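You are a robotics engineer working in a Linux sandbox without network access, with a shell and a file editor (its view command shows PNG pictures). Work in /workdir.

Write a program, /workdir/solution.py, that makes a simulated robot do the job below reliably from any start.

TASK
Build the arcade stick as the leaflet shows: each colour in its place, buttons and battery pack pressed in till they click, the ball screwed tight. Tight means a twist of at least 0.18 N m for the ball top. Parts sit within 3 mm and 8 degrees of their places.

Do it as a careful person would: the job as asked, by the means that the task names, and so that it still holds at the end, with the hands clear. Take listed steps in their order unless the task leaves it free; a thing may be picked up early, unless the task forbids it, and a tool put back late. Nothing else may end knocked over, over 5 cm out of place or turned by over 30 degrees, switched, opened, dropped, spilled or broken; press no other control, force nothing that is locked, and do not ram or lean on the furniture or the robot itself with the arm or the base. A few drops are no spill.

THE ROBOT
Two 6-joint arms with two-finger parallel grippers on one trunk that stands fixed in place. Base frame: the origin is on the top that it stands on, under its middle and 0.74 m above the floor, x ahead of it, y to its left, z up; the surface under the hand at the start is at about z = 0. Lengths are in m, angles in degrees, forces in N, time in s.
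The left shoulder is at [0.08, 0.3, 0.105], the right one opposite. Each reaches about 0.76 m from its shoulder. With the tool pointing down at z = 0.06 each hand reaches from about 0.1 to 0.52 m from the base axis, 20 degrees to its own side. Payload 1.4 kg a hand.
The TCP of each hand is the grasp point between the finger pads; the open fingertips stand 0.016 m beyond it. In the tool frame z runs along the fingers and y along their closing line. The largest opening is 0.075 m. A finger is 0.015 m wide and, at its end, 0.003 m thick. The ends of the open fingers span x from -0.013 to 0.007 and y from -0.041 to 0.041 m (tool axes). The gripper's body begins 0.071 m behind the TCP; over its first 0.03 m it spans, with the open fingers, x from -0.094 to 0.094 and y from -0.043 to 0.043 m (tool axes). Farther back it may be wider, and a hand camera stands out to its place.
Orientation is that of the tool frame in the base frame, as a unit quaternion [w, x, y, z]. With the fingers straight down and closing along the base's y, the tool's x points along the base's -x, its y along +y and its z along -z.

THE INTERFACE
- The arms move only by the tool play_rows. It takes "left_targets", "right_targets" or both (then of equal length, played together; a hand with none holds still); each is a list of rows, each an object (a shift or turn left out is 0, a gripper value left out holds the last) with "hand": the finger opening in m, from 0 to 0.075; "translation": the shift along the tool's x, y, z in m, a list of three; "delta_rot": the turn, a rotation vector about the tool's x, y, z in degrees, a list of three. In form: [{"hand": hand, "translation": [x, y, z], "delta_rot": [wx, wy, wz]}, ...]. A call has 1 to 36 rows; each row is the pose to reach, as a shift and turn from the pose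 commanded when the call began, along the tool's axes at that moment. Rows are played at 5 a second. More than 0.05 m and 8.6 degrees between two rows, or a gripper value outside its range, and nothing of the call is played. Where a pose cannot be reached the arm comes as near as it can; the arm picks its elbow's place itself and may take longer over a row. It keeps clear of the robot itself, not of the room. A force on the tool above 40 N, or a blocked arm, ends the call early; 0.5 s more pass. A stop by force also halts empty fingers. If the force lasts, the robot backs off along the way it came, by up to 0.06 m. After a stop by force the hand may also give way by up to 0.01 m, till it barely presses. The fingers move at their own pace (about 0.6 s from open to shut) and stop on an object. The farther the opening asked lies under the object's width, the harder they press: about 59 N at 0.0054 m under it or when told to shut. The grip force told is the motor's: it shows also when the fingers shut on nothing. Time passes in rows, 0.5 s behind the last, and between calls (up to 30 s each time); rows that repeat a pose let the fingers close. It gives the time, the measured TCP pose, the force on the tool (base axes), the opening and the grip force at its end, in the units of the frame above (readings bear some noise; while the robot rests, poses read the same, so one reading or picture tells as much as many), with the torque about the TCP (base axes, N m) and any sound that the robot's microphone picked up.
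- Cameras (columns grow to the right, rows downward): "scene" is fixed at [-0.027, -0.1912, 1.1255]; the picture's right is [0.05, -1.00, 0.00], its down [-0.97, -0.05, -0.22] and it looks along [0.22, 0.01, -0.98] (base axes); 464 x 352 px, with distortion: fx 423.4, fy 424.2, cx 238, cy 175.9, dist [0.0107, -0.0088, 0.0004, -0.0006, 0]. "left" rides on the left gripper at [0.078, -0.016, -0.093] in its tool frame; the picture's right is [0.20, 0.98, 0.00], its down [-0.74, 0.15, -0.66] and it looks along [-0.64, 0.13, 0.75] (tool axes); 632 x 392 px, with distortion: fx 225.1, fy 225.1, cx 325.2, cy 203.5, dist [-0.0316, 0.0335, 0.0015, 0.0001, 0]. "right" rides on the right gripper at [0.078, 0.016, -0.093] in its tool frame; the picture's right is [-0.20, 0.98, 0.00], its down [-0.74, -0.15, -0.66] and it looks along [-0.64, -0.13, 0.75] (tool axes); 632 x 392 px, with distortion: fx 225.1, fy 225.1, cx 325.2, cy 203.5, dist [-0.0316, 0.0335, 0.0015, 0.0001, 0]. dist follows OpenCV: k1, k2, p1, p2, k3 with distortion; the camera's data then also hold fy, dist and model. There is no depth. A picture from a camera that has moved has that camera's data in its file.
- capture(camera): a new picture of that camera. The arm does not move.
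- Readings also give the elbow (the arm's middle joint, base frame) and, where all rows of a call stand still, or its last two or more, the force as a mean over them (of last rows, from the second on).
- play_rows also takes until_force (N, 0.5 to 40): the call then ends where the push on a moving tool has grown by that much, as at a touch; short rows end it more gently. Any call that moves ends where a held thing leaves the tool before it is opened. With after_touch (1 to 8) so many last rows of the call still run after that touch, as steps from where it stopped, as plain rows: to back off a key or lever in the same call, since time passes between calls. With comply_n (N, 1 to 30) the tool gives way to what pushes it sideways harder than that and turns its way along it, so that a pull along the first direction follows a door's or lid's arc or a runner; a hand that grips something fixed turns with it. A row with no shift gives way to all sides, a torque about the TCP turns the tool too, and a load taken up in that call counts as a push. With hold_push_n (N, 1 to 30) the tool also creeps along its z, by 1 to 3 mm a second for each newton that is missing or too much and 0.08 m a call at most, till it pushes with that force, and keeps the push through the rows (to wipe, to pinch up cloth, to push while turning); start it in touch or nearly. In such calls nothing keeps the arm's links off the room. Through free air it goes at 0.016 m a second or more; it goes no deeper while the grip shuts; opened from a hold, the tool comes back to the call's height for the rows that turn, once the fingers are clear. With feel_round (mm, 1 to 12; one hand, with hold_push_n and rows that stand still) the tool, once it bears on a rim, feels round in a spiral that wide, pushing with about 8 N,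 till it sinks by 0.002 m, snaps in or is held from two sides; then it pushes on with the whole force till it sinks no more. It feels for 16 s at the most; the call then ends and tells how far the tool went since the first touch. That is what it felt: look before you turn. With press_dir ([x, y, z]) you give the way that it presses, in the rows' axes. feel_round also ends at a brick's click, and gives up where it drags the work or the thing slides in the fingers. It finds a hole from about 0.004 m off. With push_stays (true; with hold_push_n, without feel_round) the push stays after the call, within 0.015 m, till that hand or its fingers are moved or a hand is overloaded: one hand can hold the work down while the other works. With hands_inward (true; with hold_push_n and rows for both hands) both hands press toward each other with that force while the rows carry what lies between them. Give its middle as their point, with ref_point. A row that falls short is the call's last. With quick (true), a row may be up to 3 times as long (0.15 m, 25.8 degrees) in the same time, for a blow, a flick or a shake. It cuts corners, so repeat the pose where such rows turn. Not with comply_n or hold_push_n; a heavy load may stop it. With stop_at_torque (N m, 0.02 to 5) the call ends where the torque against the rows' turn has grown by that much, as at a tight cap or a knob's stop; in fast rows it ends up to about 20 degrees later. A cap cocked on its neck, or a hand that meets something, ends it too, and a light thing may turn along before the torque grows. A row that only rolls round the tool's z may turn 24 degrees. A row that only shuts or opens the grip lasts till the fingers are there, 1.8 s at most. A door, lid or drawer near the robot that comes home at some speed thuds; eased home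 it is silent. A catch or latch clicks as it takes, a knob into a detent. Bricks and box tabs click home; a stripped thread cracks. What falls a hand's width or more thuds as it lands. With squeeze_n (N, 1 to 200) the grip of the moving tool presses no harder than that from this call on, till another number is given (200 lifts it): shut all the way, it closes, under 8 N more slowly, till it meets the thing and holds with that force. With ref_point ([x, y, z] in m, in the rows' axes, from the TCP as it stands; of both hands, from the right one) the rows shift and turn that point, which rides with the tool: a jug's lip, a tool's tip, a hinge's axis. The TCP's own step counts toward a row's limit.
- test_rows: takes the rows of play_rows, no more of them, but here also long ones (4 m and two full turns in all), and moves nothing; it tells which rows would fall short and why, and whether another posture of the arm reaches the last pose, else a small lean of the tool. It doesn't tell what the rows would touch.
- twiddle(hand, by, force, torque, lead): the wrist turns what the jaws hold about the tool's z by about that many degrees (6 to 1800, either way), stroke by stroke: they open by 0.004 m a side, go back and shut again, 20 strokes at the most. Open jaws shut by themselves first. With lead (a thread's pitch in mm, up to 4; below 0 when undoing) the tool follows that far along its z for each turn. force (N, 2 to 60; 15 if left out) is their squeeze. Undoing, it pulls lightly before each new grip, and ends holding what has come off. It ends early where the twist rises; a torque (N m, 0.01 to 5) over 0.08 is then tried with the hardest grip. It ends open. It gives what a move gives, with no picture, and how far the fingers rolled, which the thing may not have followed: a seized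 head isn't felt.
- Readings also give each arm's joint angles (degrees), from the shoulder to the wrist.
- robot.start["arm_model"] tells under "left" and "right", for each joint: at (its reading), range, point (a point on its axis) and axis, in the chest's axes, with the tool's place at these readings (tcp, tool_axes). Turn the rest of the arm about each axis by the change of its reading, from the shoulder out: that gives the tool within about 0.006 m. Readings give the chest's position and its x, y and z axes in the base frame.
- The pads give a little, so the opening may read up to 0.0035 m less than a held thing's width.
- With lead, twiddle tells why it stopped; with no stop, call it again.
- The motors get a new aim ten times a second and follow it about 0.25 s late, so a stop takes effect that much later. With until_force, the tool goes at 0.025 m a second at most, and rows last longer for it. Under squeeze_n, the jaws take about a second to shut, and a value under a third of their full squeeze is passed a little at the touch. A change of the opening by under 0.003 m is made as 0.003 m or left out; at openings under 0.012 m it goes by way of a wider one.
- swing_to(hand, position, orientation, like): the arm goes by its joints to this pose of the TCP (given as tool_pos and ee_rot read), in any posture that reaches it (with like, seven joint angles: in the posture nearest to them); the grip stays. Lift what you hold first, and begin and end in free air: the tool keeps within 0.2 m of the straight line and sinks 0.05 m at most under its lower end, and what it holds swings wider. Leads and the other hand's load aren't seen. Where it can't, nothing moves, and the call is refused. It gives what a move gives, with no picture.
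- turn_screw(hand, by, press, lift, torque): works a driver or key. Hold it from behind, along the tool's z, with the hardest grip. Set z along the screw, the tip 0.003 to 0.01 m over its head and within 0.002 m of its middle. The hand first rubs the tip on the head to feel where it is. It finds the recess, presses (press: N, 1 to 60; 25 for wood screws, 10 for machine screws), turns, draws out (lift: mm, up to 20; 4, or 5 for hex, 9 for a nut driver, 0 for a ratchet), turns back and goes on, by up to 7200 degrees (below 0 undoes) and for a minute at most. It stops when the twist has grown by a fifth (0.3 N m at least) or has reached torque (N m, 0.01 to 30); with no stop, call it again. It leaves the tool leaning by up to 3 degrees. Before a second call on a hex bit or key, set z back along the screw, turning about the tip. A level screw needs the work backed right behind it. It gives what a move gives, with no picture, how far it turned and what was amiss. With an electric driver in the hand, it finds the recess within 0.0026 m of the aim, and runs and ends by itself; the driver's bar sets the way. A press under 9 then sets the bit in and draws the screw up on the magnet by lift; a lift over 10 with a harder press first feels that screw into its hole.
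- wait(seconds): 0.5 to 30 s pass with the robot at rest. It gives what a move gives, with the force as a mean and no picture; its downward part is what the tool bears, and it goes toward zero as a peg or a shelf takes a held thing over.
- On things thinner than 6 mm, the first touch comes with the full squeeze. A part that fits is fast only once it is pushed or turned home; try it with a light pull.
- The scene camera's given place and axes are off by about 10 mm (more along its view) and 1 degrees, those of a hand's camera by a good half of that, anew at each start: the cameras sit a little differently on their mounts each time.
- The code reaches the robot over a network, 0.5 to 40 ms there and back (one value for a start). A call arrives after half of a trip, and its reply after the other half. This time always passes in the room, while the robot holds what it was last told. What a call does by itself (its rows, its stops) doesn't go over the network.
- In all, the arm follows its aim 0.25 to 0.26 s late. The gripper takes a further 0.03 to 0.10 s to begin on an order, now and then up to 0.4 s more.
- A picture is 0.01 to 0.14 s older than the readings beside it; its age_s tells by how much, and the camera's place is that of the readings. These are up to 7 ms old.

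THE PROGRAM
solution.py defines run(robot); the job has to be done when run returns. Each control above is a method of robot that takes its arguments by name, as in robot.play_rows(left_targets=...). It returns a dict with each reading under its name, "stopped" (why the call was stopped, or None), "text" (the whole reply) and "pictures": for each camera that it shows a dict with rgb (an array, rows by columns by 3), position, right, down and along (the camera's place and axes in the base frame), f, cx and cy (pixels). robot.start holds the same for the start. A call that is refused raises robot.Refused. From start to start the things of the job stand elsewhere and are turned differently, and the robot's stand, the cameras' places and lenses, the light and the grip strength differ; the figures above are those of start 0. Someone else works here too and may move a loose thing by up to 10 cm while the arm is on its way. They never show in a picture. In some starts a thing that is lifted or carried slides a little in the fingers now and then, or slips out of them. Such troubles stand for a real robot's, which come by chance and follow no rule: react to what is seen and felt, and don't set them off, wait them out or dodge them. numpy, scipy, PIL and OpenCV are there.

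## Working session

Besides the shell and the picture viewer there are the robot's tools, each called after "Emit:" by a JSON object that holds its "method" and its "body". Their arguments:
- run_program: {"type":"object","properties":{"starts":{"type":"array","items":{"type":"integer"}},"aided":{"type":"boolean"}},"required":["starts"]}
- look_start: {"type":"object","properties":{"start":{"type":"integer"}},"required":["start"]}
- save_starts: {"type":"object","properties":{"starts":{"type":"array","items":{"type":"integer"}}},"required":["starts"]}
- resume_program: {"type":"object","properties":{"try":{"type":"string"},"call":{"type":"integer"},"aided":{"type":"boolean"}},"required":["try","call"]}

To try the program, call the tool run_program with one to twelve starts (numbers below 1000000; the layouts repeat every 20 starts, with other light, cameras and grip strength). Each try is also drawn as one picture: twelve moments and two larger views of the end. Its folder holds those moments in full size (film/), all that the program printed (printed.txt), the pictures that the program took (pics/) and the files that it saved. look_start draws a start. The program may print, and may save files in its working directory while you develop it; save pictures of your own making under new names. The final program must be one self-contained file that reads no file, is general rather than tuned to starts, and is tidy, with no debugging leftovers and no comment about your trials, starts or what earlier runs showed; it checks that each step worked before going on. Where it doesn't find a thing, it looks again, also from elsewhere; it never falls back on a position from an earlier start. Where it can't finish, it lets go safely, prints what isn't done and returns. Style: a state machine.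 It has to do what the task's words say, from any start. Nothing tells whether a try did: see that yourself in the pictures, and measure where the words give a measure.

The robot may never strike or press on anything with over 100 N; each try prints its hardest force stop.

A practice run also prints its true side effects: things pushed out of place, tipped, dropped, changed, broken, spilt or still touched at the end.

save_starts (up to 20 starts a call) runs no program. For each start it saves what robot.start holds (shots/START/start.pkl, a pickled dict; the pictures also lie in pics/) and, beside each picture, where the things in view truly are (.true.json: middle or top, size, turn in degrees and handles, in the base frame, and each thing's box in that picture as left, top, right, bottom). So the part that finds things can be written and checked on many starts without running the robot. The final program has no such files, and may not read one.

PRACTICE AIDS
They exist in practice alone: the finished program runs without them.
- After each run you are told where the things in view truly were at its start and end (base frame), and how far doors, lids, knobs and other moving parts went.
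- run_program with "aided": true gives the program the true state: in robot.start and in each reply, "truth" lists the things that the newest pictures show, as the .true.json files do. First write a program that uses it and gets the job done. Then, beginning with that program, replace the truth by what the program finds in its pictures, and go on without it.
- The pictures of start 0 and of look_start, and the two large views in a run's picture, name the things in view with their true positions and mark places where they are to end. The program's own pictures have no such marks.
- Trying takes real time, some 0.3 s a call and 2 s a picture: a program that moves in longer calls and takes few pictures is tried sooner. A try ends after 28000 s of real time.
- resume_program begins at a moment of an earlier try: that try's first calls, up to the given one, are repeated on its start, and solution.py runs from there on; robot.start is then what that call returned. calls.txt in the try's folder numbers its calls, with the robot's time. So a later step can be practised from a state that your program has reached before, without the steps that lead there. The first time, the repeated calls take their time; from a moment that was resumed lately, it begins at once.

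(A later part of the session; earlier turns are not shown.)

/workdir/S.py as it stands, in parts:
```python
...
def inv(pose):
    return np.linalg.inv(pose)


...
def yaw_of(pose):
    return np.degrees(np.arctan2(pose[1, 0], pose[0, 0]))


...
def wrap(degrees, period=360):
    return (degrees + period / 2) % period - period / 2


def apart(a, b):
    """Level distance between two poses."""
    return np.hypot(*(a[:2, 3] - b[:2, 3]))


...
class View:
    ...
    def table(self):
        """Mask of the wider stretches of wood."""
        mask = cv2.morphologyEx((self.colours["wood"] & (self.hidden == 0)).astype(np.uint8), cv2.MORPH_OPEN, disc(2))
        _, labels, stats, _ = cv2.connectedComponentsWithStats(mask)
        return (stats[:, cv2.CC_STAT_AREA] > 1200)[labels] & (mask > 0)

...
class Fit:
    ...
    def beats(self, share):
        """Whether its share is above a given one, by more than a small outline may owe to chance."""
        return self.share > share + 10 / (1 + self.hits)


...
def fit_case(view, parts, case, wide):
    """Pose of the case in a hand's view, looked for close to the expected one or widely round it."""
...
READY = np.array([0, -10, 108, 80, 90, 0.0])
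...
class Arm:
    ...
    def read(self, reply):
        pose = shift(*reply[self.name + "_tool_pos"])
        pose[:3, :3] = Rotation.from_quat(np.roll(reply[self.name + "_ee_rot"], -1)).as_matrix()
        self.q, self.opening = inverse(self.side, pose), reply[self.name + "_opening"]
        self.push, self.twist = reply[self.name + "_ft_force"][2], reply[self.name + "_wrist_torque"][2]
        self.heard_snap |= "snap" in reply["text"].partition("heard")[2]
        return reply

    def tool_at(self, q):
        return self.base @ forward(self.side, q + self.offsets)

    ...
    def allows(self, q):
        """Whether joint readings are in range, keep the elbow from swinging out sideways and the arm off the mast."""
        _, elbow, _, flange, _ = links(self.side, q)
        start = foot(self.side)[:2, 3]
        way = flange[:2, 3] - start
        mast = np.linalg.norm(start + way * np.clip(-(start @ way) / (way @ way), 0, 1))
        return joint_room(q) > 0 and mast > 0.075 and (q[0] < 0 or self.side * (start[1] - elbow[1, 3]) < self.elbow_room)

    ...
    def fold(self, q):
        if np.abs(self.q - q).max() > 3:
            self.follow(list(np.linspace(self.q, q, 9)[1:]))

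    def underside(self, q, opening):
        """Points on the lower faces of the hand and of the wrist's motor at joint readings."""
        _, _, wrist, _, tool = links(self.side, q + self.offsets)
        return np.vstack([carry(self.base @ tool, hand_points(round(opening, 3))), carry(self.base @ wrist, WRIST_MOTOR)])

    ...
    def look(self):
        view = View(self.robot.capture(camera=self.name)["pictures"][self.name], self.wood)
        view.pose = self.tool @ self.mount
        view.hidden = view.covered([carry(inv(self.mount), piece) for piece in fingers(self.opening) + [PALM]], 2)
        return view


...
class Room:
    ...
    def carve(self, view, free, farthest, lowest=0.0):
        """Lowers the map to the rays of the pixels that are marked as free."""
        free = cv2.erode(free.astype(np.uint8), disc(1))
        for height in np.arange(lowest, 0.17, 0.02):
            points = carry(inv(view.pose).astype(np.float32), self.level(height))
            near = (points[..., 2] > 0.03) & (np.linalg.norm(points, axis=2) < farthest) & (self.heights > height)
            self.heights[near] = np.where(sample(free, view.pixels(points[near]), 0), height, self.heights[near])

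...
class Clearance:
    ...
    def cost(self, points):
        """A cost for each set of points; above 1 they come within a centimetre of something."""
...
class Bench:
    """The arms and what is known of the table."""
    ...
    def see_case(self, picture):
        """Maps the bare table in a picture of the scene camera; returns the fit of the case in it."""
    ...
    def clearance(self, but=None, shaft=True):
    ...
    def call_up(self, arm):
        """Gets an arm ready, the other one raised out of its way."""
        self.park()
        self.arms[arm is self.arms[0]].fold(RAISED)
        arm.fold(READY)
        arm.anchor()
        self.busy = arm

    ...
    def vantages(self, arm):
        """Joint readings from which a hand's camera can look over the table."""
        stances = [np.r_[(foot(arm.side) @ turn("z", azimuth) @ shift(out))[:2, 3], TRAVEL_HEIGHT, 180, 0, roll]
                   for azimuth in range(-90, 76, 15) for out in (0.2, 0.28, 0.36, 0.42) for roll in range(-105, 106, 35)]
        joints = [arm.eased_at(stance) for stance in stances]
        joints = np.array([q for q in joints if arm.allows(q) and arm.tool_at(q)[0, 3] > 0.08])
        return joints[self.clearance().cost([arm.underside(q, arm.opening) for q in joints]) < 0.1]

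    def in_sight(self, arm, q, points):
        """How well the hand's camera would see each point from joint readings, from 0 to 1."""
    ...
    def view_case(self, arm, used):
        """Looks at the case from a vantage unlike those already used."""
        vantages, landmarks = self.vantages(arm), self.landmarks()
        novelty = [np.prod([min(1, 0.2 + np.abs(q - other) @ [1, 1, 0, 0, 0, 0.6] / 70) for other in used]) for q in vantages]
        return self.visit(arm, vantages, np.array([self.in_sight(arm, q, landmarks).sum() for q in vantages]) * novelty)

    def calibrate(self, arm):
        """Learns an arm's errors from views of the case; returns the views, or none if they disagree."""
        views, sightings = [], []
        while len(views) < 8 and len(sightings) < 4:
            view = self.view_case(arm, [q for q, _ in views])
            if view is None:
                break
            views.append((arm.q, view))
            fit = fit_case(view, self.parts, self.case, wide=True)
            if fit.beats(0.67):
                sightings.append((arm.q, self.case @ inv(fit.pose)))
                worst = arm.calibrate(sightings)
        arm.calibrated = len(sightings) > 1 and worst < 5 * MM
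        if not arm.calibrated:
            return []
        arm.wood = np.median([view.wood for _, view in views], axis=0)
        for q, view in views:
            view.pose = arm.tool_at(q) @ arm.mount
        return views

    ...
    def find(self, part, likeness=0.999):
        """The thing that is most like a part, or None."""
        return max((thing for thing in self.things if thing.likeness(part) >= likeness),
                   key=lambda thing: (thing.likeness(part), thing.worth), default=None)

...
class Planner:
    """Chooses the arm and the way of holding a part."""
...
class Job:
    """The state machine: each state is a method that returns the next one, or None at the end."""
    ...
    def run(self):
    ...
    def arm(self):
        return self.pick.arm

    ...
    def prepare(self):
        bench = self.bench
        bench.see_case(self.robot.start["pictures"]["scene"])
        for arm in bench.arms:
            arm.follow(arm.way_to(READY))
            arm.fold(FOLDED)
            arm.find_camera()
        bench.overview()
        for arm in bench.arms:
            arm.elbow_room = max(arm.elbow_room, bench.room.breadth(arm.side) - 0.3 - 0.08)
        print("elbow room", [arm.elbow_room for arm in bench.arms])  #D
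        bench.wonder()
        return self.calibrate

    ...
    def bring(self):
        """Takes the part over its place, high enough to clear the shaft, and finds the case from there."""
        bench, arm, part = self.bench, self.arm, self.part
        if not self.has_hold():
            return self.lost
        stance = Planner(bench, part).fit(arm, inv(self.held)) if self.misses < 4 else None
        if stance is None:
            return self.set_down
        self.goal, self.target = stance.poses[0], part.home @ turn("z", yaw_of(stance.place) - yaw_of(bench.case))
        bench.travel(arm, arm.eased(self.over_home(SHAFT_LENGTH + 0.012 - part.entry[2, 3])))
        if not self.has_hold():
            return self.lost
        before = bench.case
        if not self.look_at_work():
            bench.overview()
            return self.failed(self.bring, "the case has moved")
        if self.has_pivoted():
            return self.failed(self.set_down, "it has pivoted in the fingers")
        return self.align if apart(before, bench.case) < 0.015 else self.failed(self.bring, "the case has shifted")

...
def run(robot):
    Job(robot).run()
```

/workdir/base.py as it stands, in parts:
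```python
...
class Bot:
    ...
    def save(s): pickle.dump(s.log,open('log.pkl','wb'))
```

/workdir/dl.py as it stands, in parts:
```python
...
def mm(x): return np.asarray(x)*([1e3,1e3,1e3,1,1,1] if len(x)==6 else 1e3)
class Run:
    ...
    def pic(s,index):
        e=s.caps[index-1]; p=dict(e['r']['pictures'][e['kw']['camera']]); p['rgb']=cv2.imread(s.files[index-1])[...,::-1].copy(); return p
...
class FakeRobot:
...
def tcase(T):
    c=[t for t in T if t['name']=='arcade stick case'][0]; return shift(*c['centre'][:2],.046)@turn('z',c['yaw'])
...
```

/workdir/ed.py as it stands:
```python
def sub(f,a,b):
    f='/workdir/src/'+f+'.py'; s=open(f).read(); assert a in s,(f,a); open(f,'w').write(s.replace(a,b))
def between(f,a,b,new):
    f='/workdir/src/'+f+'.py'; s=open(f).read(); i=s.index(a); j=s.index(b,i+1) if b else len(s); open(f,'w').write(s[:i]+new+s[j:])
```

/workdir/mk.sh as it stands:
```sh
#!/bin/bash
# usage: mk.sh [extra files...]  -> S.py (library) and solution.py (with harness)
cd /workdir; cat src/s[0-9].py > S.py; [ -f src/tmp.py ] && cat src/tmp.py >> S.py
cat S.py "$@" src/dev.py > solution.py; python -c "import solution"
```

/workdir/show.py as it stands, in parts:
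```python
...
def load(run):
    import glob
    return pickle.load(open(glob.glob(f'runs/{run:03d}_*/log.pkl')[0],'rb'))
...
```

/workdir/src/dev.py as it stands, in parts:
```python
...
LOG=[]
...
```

```bash
cd /workdir && python - <<'EOF'
from ed import *
sub('s8','Planner(bench, part).fit','Planner(bench, part, part.kind).fit')
EOF
grep -n "Planner(" src/s*.py; head -50 runs/022_start79/out.txt | cut -c1-200; ls runs/022_start79/pics | head -30; grep -n overview runs/022_start{109,44,24}/out.txt
```

```text
src/s8.py:118:        self.pick, self.direct = Planner(self.bench, self.part, self.thing.shape(self.part), self.thing).pick(self.place)
src/s8.py:237:        rest = Planner(bench, part, kind).rest(arm, grasp)
src/s8.py:284:        stance = Planner(bench, part, part.kind).fit(arm, inv(self.held)) if self.misses < 4 else None
src/s8.py:508:        pick = Planner(bench, part, kind).salvage(self.place)
PREPARE  0
overview [ 287.41 -359.23] -82.4 252 0.74
overview [ 287.43 -359.6 ] -82.4 260 0.73
elbow room [0.06, np.float64(0.3849999999999999)]
CALIBRATE  22
overview [ 287.38 -359.47] -82.5 264 0.74
cal left 0 [ 14.32 -35.48   0.91] [ 0.05  0.28  0.05  0.93  0.41 -0.57]
overview [ 287.41 -359.43] -82.4 263 0.74
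cal right 0 [0. 0. 0.] [0. 0. 0. 0. 0. 0.]
red button: the case is not made out
!! FAILED the case is not made out
CALIBRATE  35
overview [ 287.46 -359.55] -82.4 260 0.73
cal left 0 [ 14.32 -35.48   0.91] [ 0.05  0.28  0.05  0.93  0.41 -0.57]
overview [ 287.46 -359.5 ] -82.5 259 0.73
cal right 0 [0. 0. 0.] [0. 0. 0. 0. 0. 0.]
red button: the case is not made out
!! FAILED the case is not made out
CALIBRATE  37
overview [ 287.41 -359.54] -82.4 263 0.74
cal left 0 [ 14.32 -35.48   0.91] [ 0.05  0.28  0.05  0.93  0.41 -0.57]
overview [ 287.48 -359.54] -82.4 261 0.73
cal right 0 [0. 0. 0.] [0. 0. 0. 0. 0. 0.]
red button: the case is not made out
!! FAILED the case is not made out
CALIBRATE  39
overview [ 287.48 -359.52] -82.4 261 0.73
cal left 0 [ 14.32 -35.48   0.91] [ 0.05  0.28  0.05  0.93  0.41 -0.57]
overview [ 287.5  -359.49] -82.4 261 0.73
cal right 0 [0. 0. 0.] [0. 0. 0. 0. 0. 0.]
red button: the case is not made out
!! FAILED the case is not made out
CALIBRATE  41
overview [ 287.46 -359.46] -82.4 263 0.74
cal left 0 [ 14.32 -35.48   0.91] [ 0.05  0.28  0.05  0.93  0.41 -0.57]
overview [ 287.5 -359.4] -82.4 266 0.75
cal right 0 [0. 0. 0.] [0. 0. 0. 0. 0. 0.]
red button: the case is not made out
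!! FAILED the case is not made out
CALIBRATE  43
overview [ 287.46 -359.46] -82.4 264 0.74
cal left 0 [ 14.32 -35.48   0.91] [ 0.05  0.28  0.05  0.93  0.41 -0.57]
overview [ 287.51 -359.53] -82.4 261 0.73
cal right 0 [0. 0. 0.] [0. 0. 0. 0. 0. 0.]
red button: the case is not made out
!! FAILED the case is not made out
CALIBRATE  45
overview [ 287.51 -359.51] -82.5 259 0.73
cal left 0 [ 14.32 -35.48   0.91] [ 0.05  0.28  0.05  0.93  0.41 -0.57]
overview [ 287.42 -359.38] -82.5 264 0.74
000_left.json
000_left.png
000_right.json
000_right.png
000_scene.json
000_scene.png
005_left.json
005_left.png
007_left.json
007_left.png
009_left.json
009_left.png
011_left.json
011_left.png
016_right.json
016_right.png
018_right.json
018_right.png
021_right.json
021_right.png
023_right.json
023_right.png
025_scene.json
025_scene.png
033_left.json
033_left.png
041_scene.json
041_scene.png
042_scene.json
042_scene.png
runs/022_start109/out.txt:2:overview [ 241.   -265.49] -90.4 207 0.63
runs/022_start109/out.txt:3:overview [ 241.01 -265.84] -90.3 207 0.59
runs/022_start109/out.txt:6:overview [ 241.22 -265.84] -90.2 219 0.63
runs/022_start109/out.txt:8:overview [ 241.1  -266.18] -90.4 215 0.62
runs/022_start44/out.txt:2:overview [ 218.75 -323.41] -91.7 275 0.92
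runs/022_start44/out.txt:3:overview [ 218.81 -323.46] -91.6 233 0.91
runs/022_start44/out.txt:6:overview [ 218.84 -323.36] -91.6 236 0.91
runs/022_start44/out.txt:8:overview [ 218.63 -323.47] -91.7 279 0.91
runs/022_start24/out.txt:2:overview [ 247.07 -338.86] -89.6 151 0.76
runs/022_start24/out.txt:3:overview [ 245.99 -339.  ] -90.3 138 0.86
runs/022_start24/out.txt:6:overview [ 245.86 -338.97] -90.4 137 0.85
runs/022_start24/out.txt:8:overview [ 245.99 -338.9 ] -90.3 127 0.84
```

```bash
cd /workdir && cat dl.py pics.py; python - <<'EOF'
from PIL import Image
ims=[Image.open(f'runs/022_start79/pics/{n}.png').convert('RGB') for n in ('000_scene','025_scene','033_left')]
W=sum(i.width for i in ims); o=Image.new('RGB',(W,max(i.height for i in ims))); x=0
for i in ims: o.paste(i,(x,0)); x+=i.width
o.save('v/a.png')
EOF
cat runs/022_start79/pics/025_scene.json
```

```text
from S import *
from show import *
import glob
np.set_printoptions(suppress=True,linewidth=220,precision=2)
def mm(x): return np.asarray(x)*([1e3,1e3,1e3,1,1,1] if len(x)==6 else 1e3)
class Run:
    def __init__(s,run,st):
        s.dir=f'runs/{run:03d}_start{st}'; s.L=pickle.load(open(s.dir+'/log.pkl','rb')); s.st=st
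        s.caps=[e for e in s.L if e['call']=='capture']; s.files=sorted((f for f in glob.glob(s.dir+'/pics/*.png') if not f.split('/')[-1].startswith('000')),key=lambda f:int(f.split('/')[-1].split('_')[0]))
        s.looks=[e for e in s.L if e['call']=='look']; s.truth={}
        for e in s.caps:
            for t in e['r'].get('truth') or []: s.truth[(t['name'],)+((tuple(np.round(t['centre'][:2],2)),) if 'small' in t['name'] else ())]=t
    def pic(s,index):
        e=s.caps[index-1]; p=dict(e['r']['pictures'][e['kw']['camera']]); p['rgb']=cv2.imread(s.files[index-1])[...,::-1].copy(); return p
    def view(s,e,mount=None):
        v=View(s.pic(e['index'])); v.pose=e['pose'].copy(); m=e['mount'] if mount is None else mount
        v.hidden=v.covered([carry(inv(m),p) for p in fingers(e['opening'])+[PALM]],2); return v
def runs(run): return [Run(run,int(d.split('start')[-1])) for d in sorted(glob.glob(f'runs/{run:03d}_start*'))]
def img(v): return (v.rgb*v.wood).clip(0,255).astype('u1')
class FakeRobot:
    def __init__(s,st): s.start=pickle.load(open(f'shots/{st%20}/start.pkl','rb'))
def survey_views(r):
    """calibrated views of a run of x1, in the true frame"""
    c=r.truth[('arcade stick case',)]; case=shift(*c['centre'][:2],.048)@turn('z',c['yaw']); F={e['index']:e['fit'] for e in r.L if e['call']=='casefit'}; out=[]
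    for h in SIDES:
        E=[e for e in r.looks if e['h']==h and e['index'] in F]; G=[e for e in E if F[e['index']]['hits']>150 and F[e['index']]['share']>.8]
        if len(G)<2: continue
        a=Arm(FakeRobot(r.st),h); a.mount=E[0]['mount']; a.calibrate([(e['q'],case@inv(F[e['index']]['pose'])) for e in G[:4]])
        for e in E:
            v=r.view(e); v.pose=a.tool_at(e['q'])@a.mount; v.h=h; v.e=e; out.append(v)
    return out,case
def tname(n):
    if 'arcade button' in n: return n.split()[0],BIG_BUTTON
    return {'dust cover':('white',COVER),'lever sleeve':('grey',SLEEVE),'small black button':('black',SMALL_BUTTON),'battery pack':('teal',PACK),'ball top':('red',BALL)}.get(n,(None,None))
def truths(r): return [(t['name'],*tname(t['name']),shift(*t['centre'][:2])@turn('z',t['yaw'])) for t in r.truth.values() if tname(t['name'])[0]]
def zoom(v,pose,pieces,half=45,s=5,draw=True,gain=1.5,raw=None):
    c=v.pixels(carry(pose,np.vstack(pieces)).mean(0)); x,y=np.round(c).astype(int).clip(0,[631,391])
    im=(np.pad(img(v) if raw is None else raw,((half,half),(half,half),(0,0)))[y:y+2*half,x:x+2*half]/255.)**(1/gain)*255
    im=cv2.resize(im.astype('u1'),None,fx=s,fy=s,interpolation=cv2.INTER_CUBIC)
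    if draw:
        _,px,_=in_picture(v,pose,np.vstack([silhouette(pose,p,.001,DARK) for p in pieces]),pieces)
        for p in px: cv2.circle(im,tuple(np.round((p-[x-half,y-half]+.5)*s-.5).astype(int)),1,(0,255,255),-1)
    return flip(im)
import re
def states(r):
    """call number -> (state, part)"""
    out=[];part=''
    for l in open(r.dir+'/out.txt'):
        m=re.match(r'([A-Z_]+) (.*?) ?(\d+)$',l)
        if m and m[1]!="END":
            if m[1]=='THINK': part=m[2]
            out.append((int(m[3]),m[1],part))
    return out
def tagged(r):
    S=states(r)
    for e in r.looks:
        s=[x for x in S if x[0]<e['n']][-1]; e['state'],e['part']=s[1],s[2]
    return r.looks
PART={p[0]:Part(*p) for p in LEAFLET}
def crop(v,e,w=60,h=50,s=2.5,gain=1.6):
    c=v.pixels(carry(inv(e['mount']),np.array([0,0,.002]))).round().astype(int)
    im=(img(v)[c[1]-h:c[1]+h,c[0]-w:c[0]+w]/255.)**(1/gain)*255
    return flip(cv2.resize(im.astype('u1'),None,fx=s,fy=s,interpolation=cv2.INTER_CUBIC))

TN={'battery pack':'battery pack','dust cover':'dust cover','sleeve':'lever sleeve','ball top':'ball top','select button':'small black button','start button':'small black button'}
def reply(r,n): return [e for e in r.L if e.get('n')==n and 'r' in e][0]['r']
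def tcase(T):
    c=[t for t in T if t['name']=='arcade stick case'][0]; return shift(*c['centre'][:2],.046)@turn('z',c['yaw'])
def tpart(T,name):
    c=[t for t in T if t['name']==TN.get(name,name.replace(' button',' arcade button'))]
    return max(c,key=lambda t:t['centre'][2]) if c else None
from dl import *
import sys
# pics.py run st:n st:n ...   (first look at or after call n)
run=int(sys.argv[1]); ims=[]; R={}
for a in sys.argv[2:]:
    st,n=map(int,a.split(':')); r=R.setdefault(st,None) or Run(run,st); R[st]=r; tagged(r)
    e=[e for e in r.looks if e['n']>=n][0]; im=flip(((img(r.view(e))/255.)**(1/1.25)*255).astype('u1')); cv2.putText(im,f"{st}:{e['n']} {e['h']} {e['state']} {e['part']}",(5,15),0,.5,(0,255,255)); ims.append(im)
grid(ims,2,'v/a.png')
{"position": [-0.2057, 0.6469, 0.5002], "right": [-0.8385, -0.5449, 0.0], "down": [-0.1962, 0.3019, -0.9329], "along": [0.5084, -0.7823, -0.3601], "f": 426.7, "cx": 238.0, "cy": 175.9, "fy": 427.6, "dist": [0.0107, -0.0088, 0.0004, -0.0006, 0], "model": "radial", "age_s": 0.035}
```

View /workdir/v/a.png

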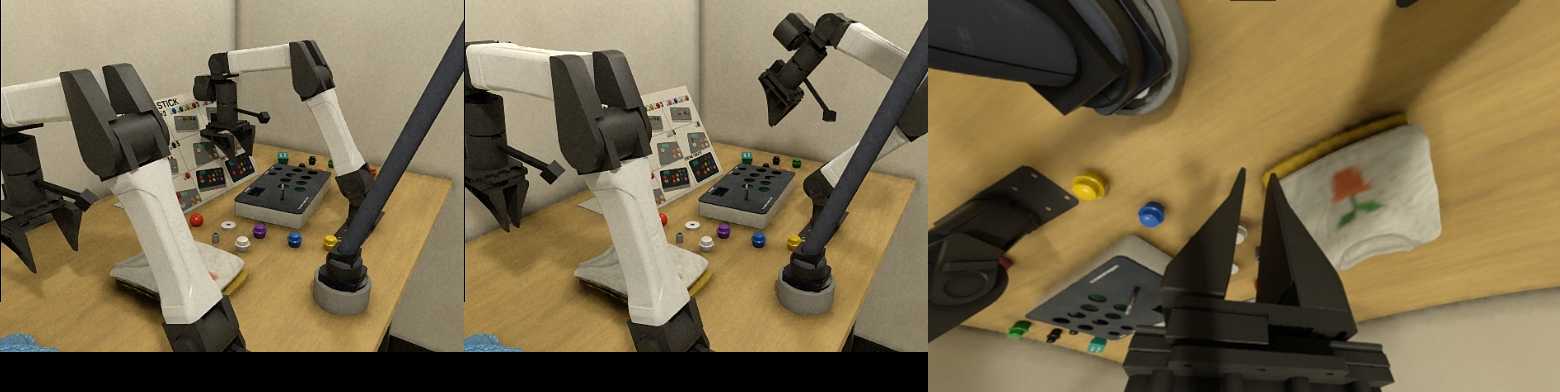

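```bash
cd /workdir && ./mk.sh src/x8.py && cat > t79.py <<'EOF'
from dl import *
import sys
r=Run(int(sys.argv[1]),int(sys.argv[2]))
fr=FakeRobot(r.st); b=Bench(fr)
for i,e in enumerate(r.caps[:int(sys.argv[3])]):
    if e['kw']['camera']=='scene':
        prev=[x for x in r.L if x.get('n',1e9)<=e['n'] and 'r' in x and 'left_tool_pos' in x['r']][-1]['r']
        for a in b.arms: a.read(prev)
        b.see_case(r.pic(i+1)); print([a.q.round() for a in b.arms])
cl=b.clearance(); print(cl.walls,[len(b.vantages(a)) for a in b.arms])
h=cl.heights; im=cv2.applyColorMap((np.clip(h/.4,0,1)**.5*255).astype('u1'),cv2.COLORMAP_JET)[::-1,::-1]
cv2.imwrite('v/a.png',cv2.resize(im,None,fx=2.5,fy=2.5,interpolation=cv2.INTER_NEAREST))
EOF
python t79.py 22 79 12
```

```text
Traceback (most recent call last):
  File "/workdir/t79.py", line 9, in <module>
    b.see_case(r.pic(i+1)); print([a.q.round() for a in b.arms])
    ~~~~~~~~~~^^^^^^^^^^^^
  File "/workdir/S.py", line 1212, in see_case
    print("overview", mm((view.pose @ fit.pose)[:2, 3]), round(yaw_of(view.pose @ fit.pose), 1), fit.hits, round(fit.share, 2))  #D
                      ^^
NameError: name 'mm' is not defined. Did you mean: 'MM'?
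```

View /workdir/v/a.png

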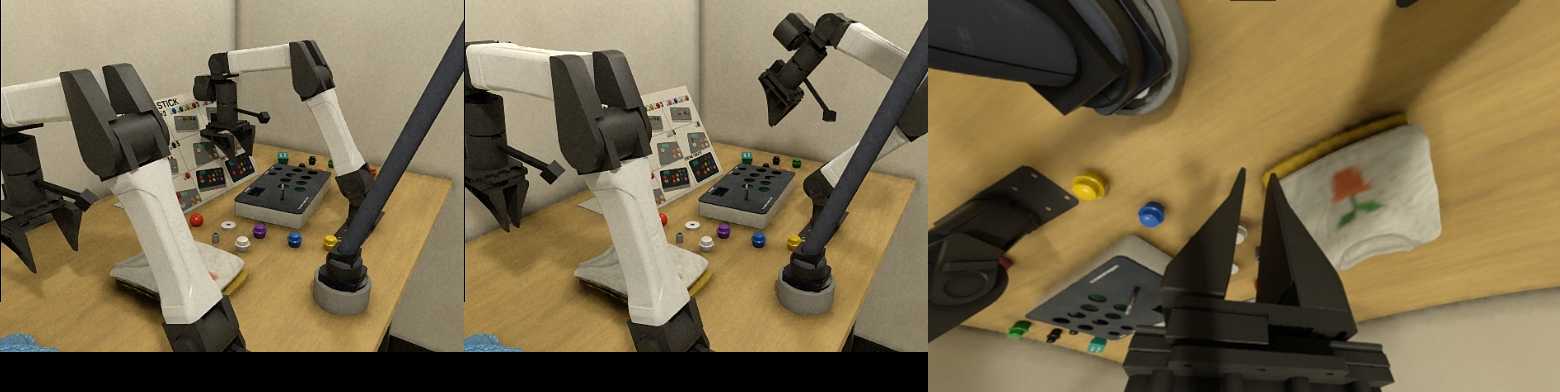

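```bash
cd /workdir && sed -i 's/^class Run:/import S as _S; _S.mm=mm\nclass Run:/' dl.py && python t79.py 22 79 12
```

```text
overview [ 287.43 -359.6 ] -82.4 260 0.73
[array([ 0., 18., 71., 83., 90.,  0.]), array([  0., -45., 107.,  77.,  91.,   0.])]
overview [ 287.38 -359.47] -82.5 264 0.74
[array([ 0., 18., 70., 84., 90., -0.]), array([  2., -46., 108.,  77.,  91.,   1.])]
overview [ 287.41 -359.43] -82.4 263 0.74
[array([ 0., 18., 70., 84., 90., -0.]), array([  2., -46., 108.,  77.,  91.,   1.])]
[(-1, np.float64(0.355)), (1, np.float64(0.7527499999999998))] [0, 0]
```

View /workdir/v/a.png

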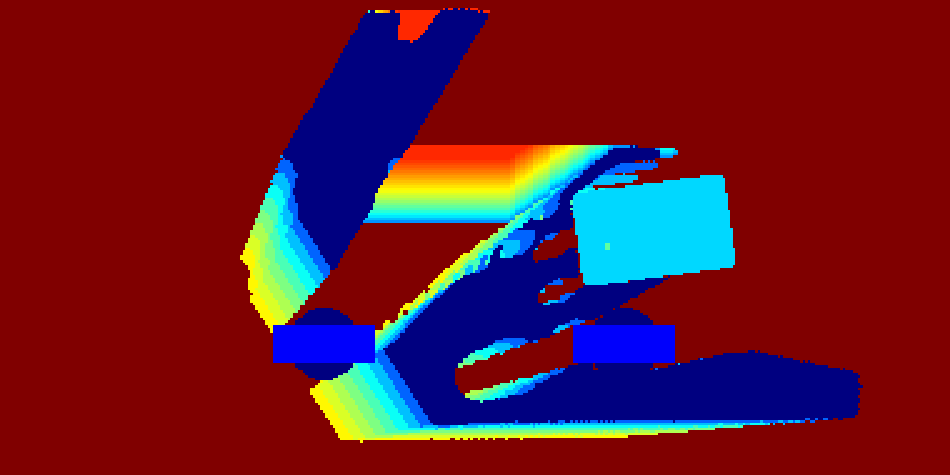

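```bash
cd /workdir && python - <<'EOF'
from ed import *
between('s6','    def calibrate(self, arm):','        arm.calibrated = len','''    def glance(self, arm):
        """Looks to both sides from where the hand waits, and roughly maps the air above the table."""
        views = []
        self.call_up(arm)
        for roll in (-70, 70):
            arm.fold(READY + [0, 0, 0, 0, 0, roll])
            views.append((arm.q, view := arm.look()))
            self.room.carve(view, view.table(), 0.5, lowest=0.08)
        return views

    def calibrate(self, arm):
        """Learns an arm's errors from views of the case; returns the views, or none if they disagree."""
        heights = self.room.heights.copy()
        glances, views, sightings = self.glance(arm), [], []
        while len(views) < 8 and len(sightings) < 4:
            view = self.view_case(arm, [q for q, _ in views])
            if view is None:
                break
            views.append((arm.q, view))
            fit = fit_case(view, self.parts, self.case, wide=True)
            if fit.beats(0.67):
                view.pose = self.case @ inv(fit.pose)
                sightings.append((arm.q, view.pose))
                worst = arm.calibrate(sightings)
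            self.room.carve(view, view.table(), 0.5, lowest=0.08)
        self.room.heights, views = heights, glances + views
''')
sub('s6','''        joints = np.array([q for q in joints if arm.allows(q) and arm.tool_at(q)[0, 3] > 0.08])
        return joints[self.clearance().cost([arm.underside(q, arm.opening) for q in joints]) < 0.1]''','''        joints = np.array([q for q in joints if arm.allows(q) and arm.tool_at(q)[0, 3] > 0.08])
        clear = self.clearance().cost([arm.underside(q, arm.opening) for q in joints]) < 0.1
        print("   vantages", arm.name, clear.sum())  #D
        return np.vstack([joints[clear]] + [READY + [0, 0, 0, 0, 0, roll] for roll in range(-105, 106, 35)])''')
sub('s8','''        for arm in bench.arms:
            for _ in range(3):
                views, case''','''        for arm in sorted(bench.arms, key=lambda arm: apart(arm.foot, bench.case)):
            for _ in range(3):
                views, case''')
EOF
cat > src/x9.py <<'EOF'
def experiment(robot):
    """survey only"""
    job=Job(robot)
    def stop():
        b=job.bench; print('FOUND',[p.name for p in b.parts if not b.find(p)],len(b.things),[len(b.vantages(a)) for a in b.arms]); LOG.append(dict(call='map',h=b.clearance().heights.astype(np.float16)))
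    job.choose=stop; job.run()
EOF
./mk.sh src/x9.py
```

```text
(no output)
```

Emit:
{"method": "save_starts", "body": {"starts": [200,201,202,203,204,205,206,207,208,209,210,211,212,213,214,215,216,217,218,219]}}

```text
shots/200: start.pkl, pics/000_scene.true.json, pics/000_right.true.json, pics/000_left.true.json
shots/201: start.pkl, pics/000_scene.true.json, pics/000_right.true.json, pics/000_left.true.json
shots/202: start.pkl, pics/000_scene.true.json, pics/000_right.true.json, pics/000_left.true.json
shots/203: start.pkl, pics/000_scene.true.json, pics/000_right.true.json, pics/000_left.true.json
shots/204: start.pkl, pics/000_scene.true.json, pics/000_right.true.json, pics/000_left.true.json
shots/205: start.pkl, pics/000_scene.true.json, pics/000_right.true.json, pics/000_left.true.json
shots/206: start.pkl, pics/000_scene.true.json, pics/000_right.true.json, pics/000_left.true.json
shots/207: start.pkl, pics/000_scene.true.json, pics/000_right.true.json, pics/000_left.true.json
shots/208: start.pkl, pics/000_scene.true.json, pics/000_right.true.json, pics/000_left.true.json
shots/209: start.pkl, pics/000_scene.true.json, pics/000_right.true.json, pics/000_left.true.json
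shots/210: start.pkl, pics/000_scene.true.json, pics/000_right.true.json, pics/000_left.true.json
shots/211: start.pkl, pics/000_scene.true.json, pics/000_right.true.json, pics/000_left.true.json
shots/212: start.pkl, pics/000_scene.true.json, pics/000_right.true.json, pics/000_left.true.json
shots/213: start.pkl, pics/000_scene.true.json, pics/000_right.true.json, pics/000_left.true.json
shots/214: start.pkl, pics/000_scene.true.json, pics/000_right.true.json, pics/000_left.true.json
shots/215: start.pkl, pics/000_scene.true.json, pics/000_right.true.json, pics/000_left.true.json
shots/216: start.pkl, pics/000_scene.true.json, pics/000_right.true.json, pics/000_left.true.json
shots/217: start.pkl, pics/000_scene.true.json, pics/000_right.true.json, pics/000_left.true.json
shots/218: start.pkl, pics/000_scene.true.json, pics/000_right.true.json, pics/000_left.true.json
shots/219: start.pkl, pics/000_scene.true.json, pics/000_right.true.json, pics/000_left.true.json
```

Emit:
{"method": "save_starts", "body": {"starts": [220,221,222,223,224,225,226,227,228,229,230,231,232,233,234,235,236,237,238,239]}}

```text
shots/220: start.pkl, pics/000_scene.true.json, pics/000_right.true.json, pics/000_left.true.json
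shots/221: start.pkl, pics/000_scene.true.json, pics/000_right.true.json, pics/000_left.true.json
shots/222: start.pkl, pics/000_scene.true.json, pics/000_right.true.json, pics/000_left.true.json
shots/223: start.pkl, pics/000_scene.true.json, pics/000_right.true.json, pics/000_left.true.json
shots/224: start.pkl, pics/000_scene.true.json, pics/000_right.true.json, pics/000_left.true.json
shots/225: start.pkl, pics/000_scene.true.json, pics/000_right.true.json, pics/000_left.true.json
shots/226: start.pkl, pics/000_scene.true.json, pics/000_right.true.json, pics/000_left.true.json
shots/227: start.pkl, pics/000_scene.true.json, pics/000_right.true.json, pics/000_left.true.json
shots/228: start.pkl, pics/000_scene.true.json, pics/000_right.true.json, pics/000_left.true.json
shots/229: start.pkl, pics/000_scene.true.json, pics/000_right.true.json, pics/000_left.true.json
shots/230: start.pkl, pics/000_scene.true.json, pics/000_right.true.json, pics/000_left.true.json
shots/231: start.pkl, pics/000_scene.true.json, pics/000_right.true.json, pics/000_left.true.json
shots/232: start.pkl, pics/000_scene.true.json, pics/000_right.true.json, pics/000_left.true.json
shots/233: start.pkl, pics/000_scene.true.json, pics/000_right.true.json, pics/000_left.true.json
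shots/234: start.pkl, pics/000_scene.true.json, pics/000_right.true.json, pics/000_left.true.json
shots/235: start.pkl, pics/000_scene.true.json, pics/000_right.true.json, pics/000_left.true.json
shots/236: start.pkl, pics/000_scene.true.json, pics/000_right.true.json, pics/000_left.true.json
shots/237: start.pkl, pics/000_scene.true.json, pics/000_right.true.json, pics/000_left.true.json
shots/238: start.pkl, pics/000_scene.true.json, pics/000_right.true.json, pics/000_left.true.json
shots/239: start.pkl, pics/000_scene.true.json, pics/000_right.true.json, pics/000_left.true.json
```

```bash
cd /workdir && cat > t_scene.py <<'EOF'
from dl import *
import json,sys,io,contextlib
for st in list(range(20))+list(range(200,240)):
    fr=FakeRobot(0); fr.start=pickle.load(open(f'shots/{st}/start.pkl','rb')); b=Bench(fr); p=fr.start['pictures']['scene']
    with contextlib.redirect_stdout(io.StringIO()):
        fit=b.see_case(p); nv=[len(b.vantages(a))-7 for a in b.arms]
    T=json.load(open(f'shots/{st}/pics/000_scene.true.json')); T=T if isinstance(T,list) else T.get('things',T)
    try: c=tcase(T); e=(mm((b.case-c)[:2,3]).round(),round(wrap(yaw_of(b.case)-yaw_of(c))))
    except Exception as ex: e=repr(ex)
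    if p['position'][2]<.9 or min(nv)<25 or not fit.beats(.5) or isinstance(e,str) or abs(e[0]).max()>35: print(st,np.round(p['position'],2),fit.hits,round(fit.share,2),e,nv)
EOF
python t_scene.py
```

```text
0 [-0.03 -0.19  1.13] 110 0.68 (array([16., -6.]), 0) [6, 60]
1 [-0.3   0.48  0.74] 294 0.84 (array([ 16., -22.]), -1) [38, 97]
2 [-0.31  0.52  0.66] 351 0.93 (array([-10., -17.]), 0) [33, 70]
4 [-0.08 -0.09  1.13] 254 0.92 (array([ 2., 14.]), -1) [6, 41]
5 [-0.1  -0.07  1.09] 90 0.87 (array([-7., -1.]), 0) [6, 70]
7 [-0.05  0.12  1.05] 354 0.93 (array([-6.,  4.]), 0) [20, 107]
8 [-0.19 -0.33  1.11] 213 0.88 (array([-3.,  1.]), 0) [20, 106]
9 [-0.17  0.35  0.88] 193 0.65 (array([-3.,  1.]), 1) [2, 23]
12 [-0.15 -0.38  1.07] 223 0.94 (array([ 5., -2.]), -1) [14, 66]
14 [-0.14  0.4   0.94] 242 0.65 (array([  7., -13.]), 1) [2, 72]
16 [-0.09  0.43  0.86] 300 0.79 (array([-17.,  15.]), -1) [28, 118]
17 [-0.04 -0.18  1.06] 158 0.92 (array([-14.,  -1.]), 0) [17, 48]
19 [-0.08  0.54  0.78] 274 0.86 (array([ -1., -17.]), 0) [3, 8]
200 [-0.02 -0.3   1.12] 192 0.98 (array([5., 8.]), 0) [8, 59]
201 [-0.01 -0.16  1.11] 205 0.87 (array([-10.,  26.]), 1) [19, 37]
204 [-0.03 -0.5   1.1 ] 40 0.31 (array([-51.,  51.]), 90) [10, 22]
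205 [-0.15 -0.24  1.45] 194 0.96 (array([  1., -10.]), -1) [7, 56]
207 [0.04 0.06 1.08] 294 0.78 (array([ 17., -30.]), 0) [2, 50]
208 [-0.2  -0.34  1.1 ] 224 0.89 (array([-8., -3.]), -1) [16, 101]
210 [-0.22  0.36  0.8 ] 339 0.89 (array([-2.,  1.]), 1) [36, 72]
212 [-0.07 -0.11  1.11] 85 0.75 (array([16.,  8.]), -1) [6, 40]
214 [-0.11  0.14  1.07] 325 0.89 (array([-10.,  -2.]), 1) [7, 53]
215 [-0.03  0.01  1.11] 348 0.94 (array([-6., 30.]), 0) [11, 71]
216 [-0.01 -0.25  1.08] 349 0.93 (array([ 19., -16.]), 0) [22, 73]
217 [-0.26 -0.17  1.35] 131 0.86 (array([19., -6.]), 0) [14, 49]
218 [-0.02 -0.02  1.13] 347 0.92 (array([-9., 15.]), -1) [7, 63]
219 [-0.03 -0.33  1.12] 219 0.96 (array([-6., -0.]), 0) [11, 42]
220 [-0.16 -0.2   1.08] 167 0.93 (array([-25.,   3.]), 0) [16, 62]
221 [-0.08 -0.13  1.09] 200 0.9 (array([14., 13.]), -1) [23, 44]
222 [0.   0.13 1.05] 339 0.89 (array([12.,  1.]), 1) [9, 39]
224 [-0.22  0.2   1.41] 276 0.91 (array([-2., 15.]), 0) [11, 65]
225 [-0.15 -0.23  1.45] 187 0.93 (array([-30.,   4.]), 1) [10, 25]
227 [0.05 0.06 1.08] 363 0.96 (array([ 5., -2.]), 1) [6, 73]
228 [-0.36  0.47  0.74] 57 0.26 (array([-78.,  52.]), 89) [27, 65]
231 [0.08 0.03 0.99] 359 0.95 (array([-5., -2.]), -1) [21, 20]
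232 [-0.15 -0.38  1.07] 221 0.89 (array([ 2., 11.]), 0) [17, 67]
233 [-0.14  0.09  1.02] 312 0.82 (array([16.,  4.]), 1) [19, 23]
234 [-0.13  0.51  0.84] 304 0.83 (array([-13.,  19.]), 0) [2, 70]
235 [-0.26  0.36  0.9 ] 194 0.53 (array([ 20., -27.]), 1) [7, 72]
236 [-0.01  0.05  1.07] 355 0.94 (array([-16.,  -2.]), -1) [11, 90]
237 [ 0.02 -0.19  1.08] 157 0.89 (array([3., 1.]), 1) [11, 35]
238 [-0.01  0.03  1.12] 328 0.87 (array([-6., -0.]), 0) [8, 69]
239 [-0.1  -0.33  1.1 ] 234 0.96 (array([-12., -13.]), 0) [11, 58]
```

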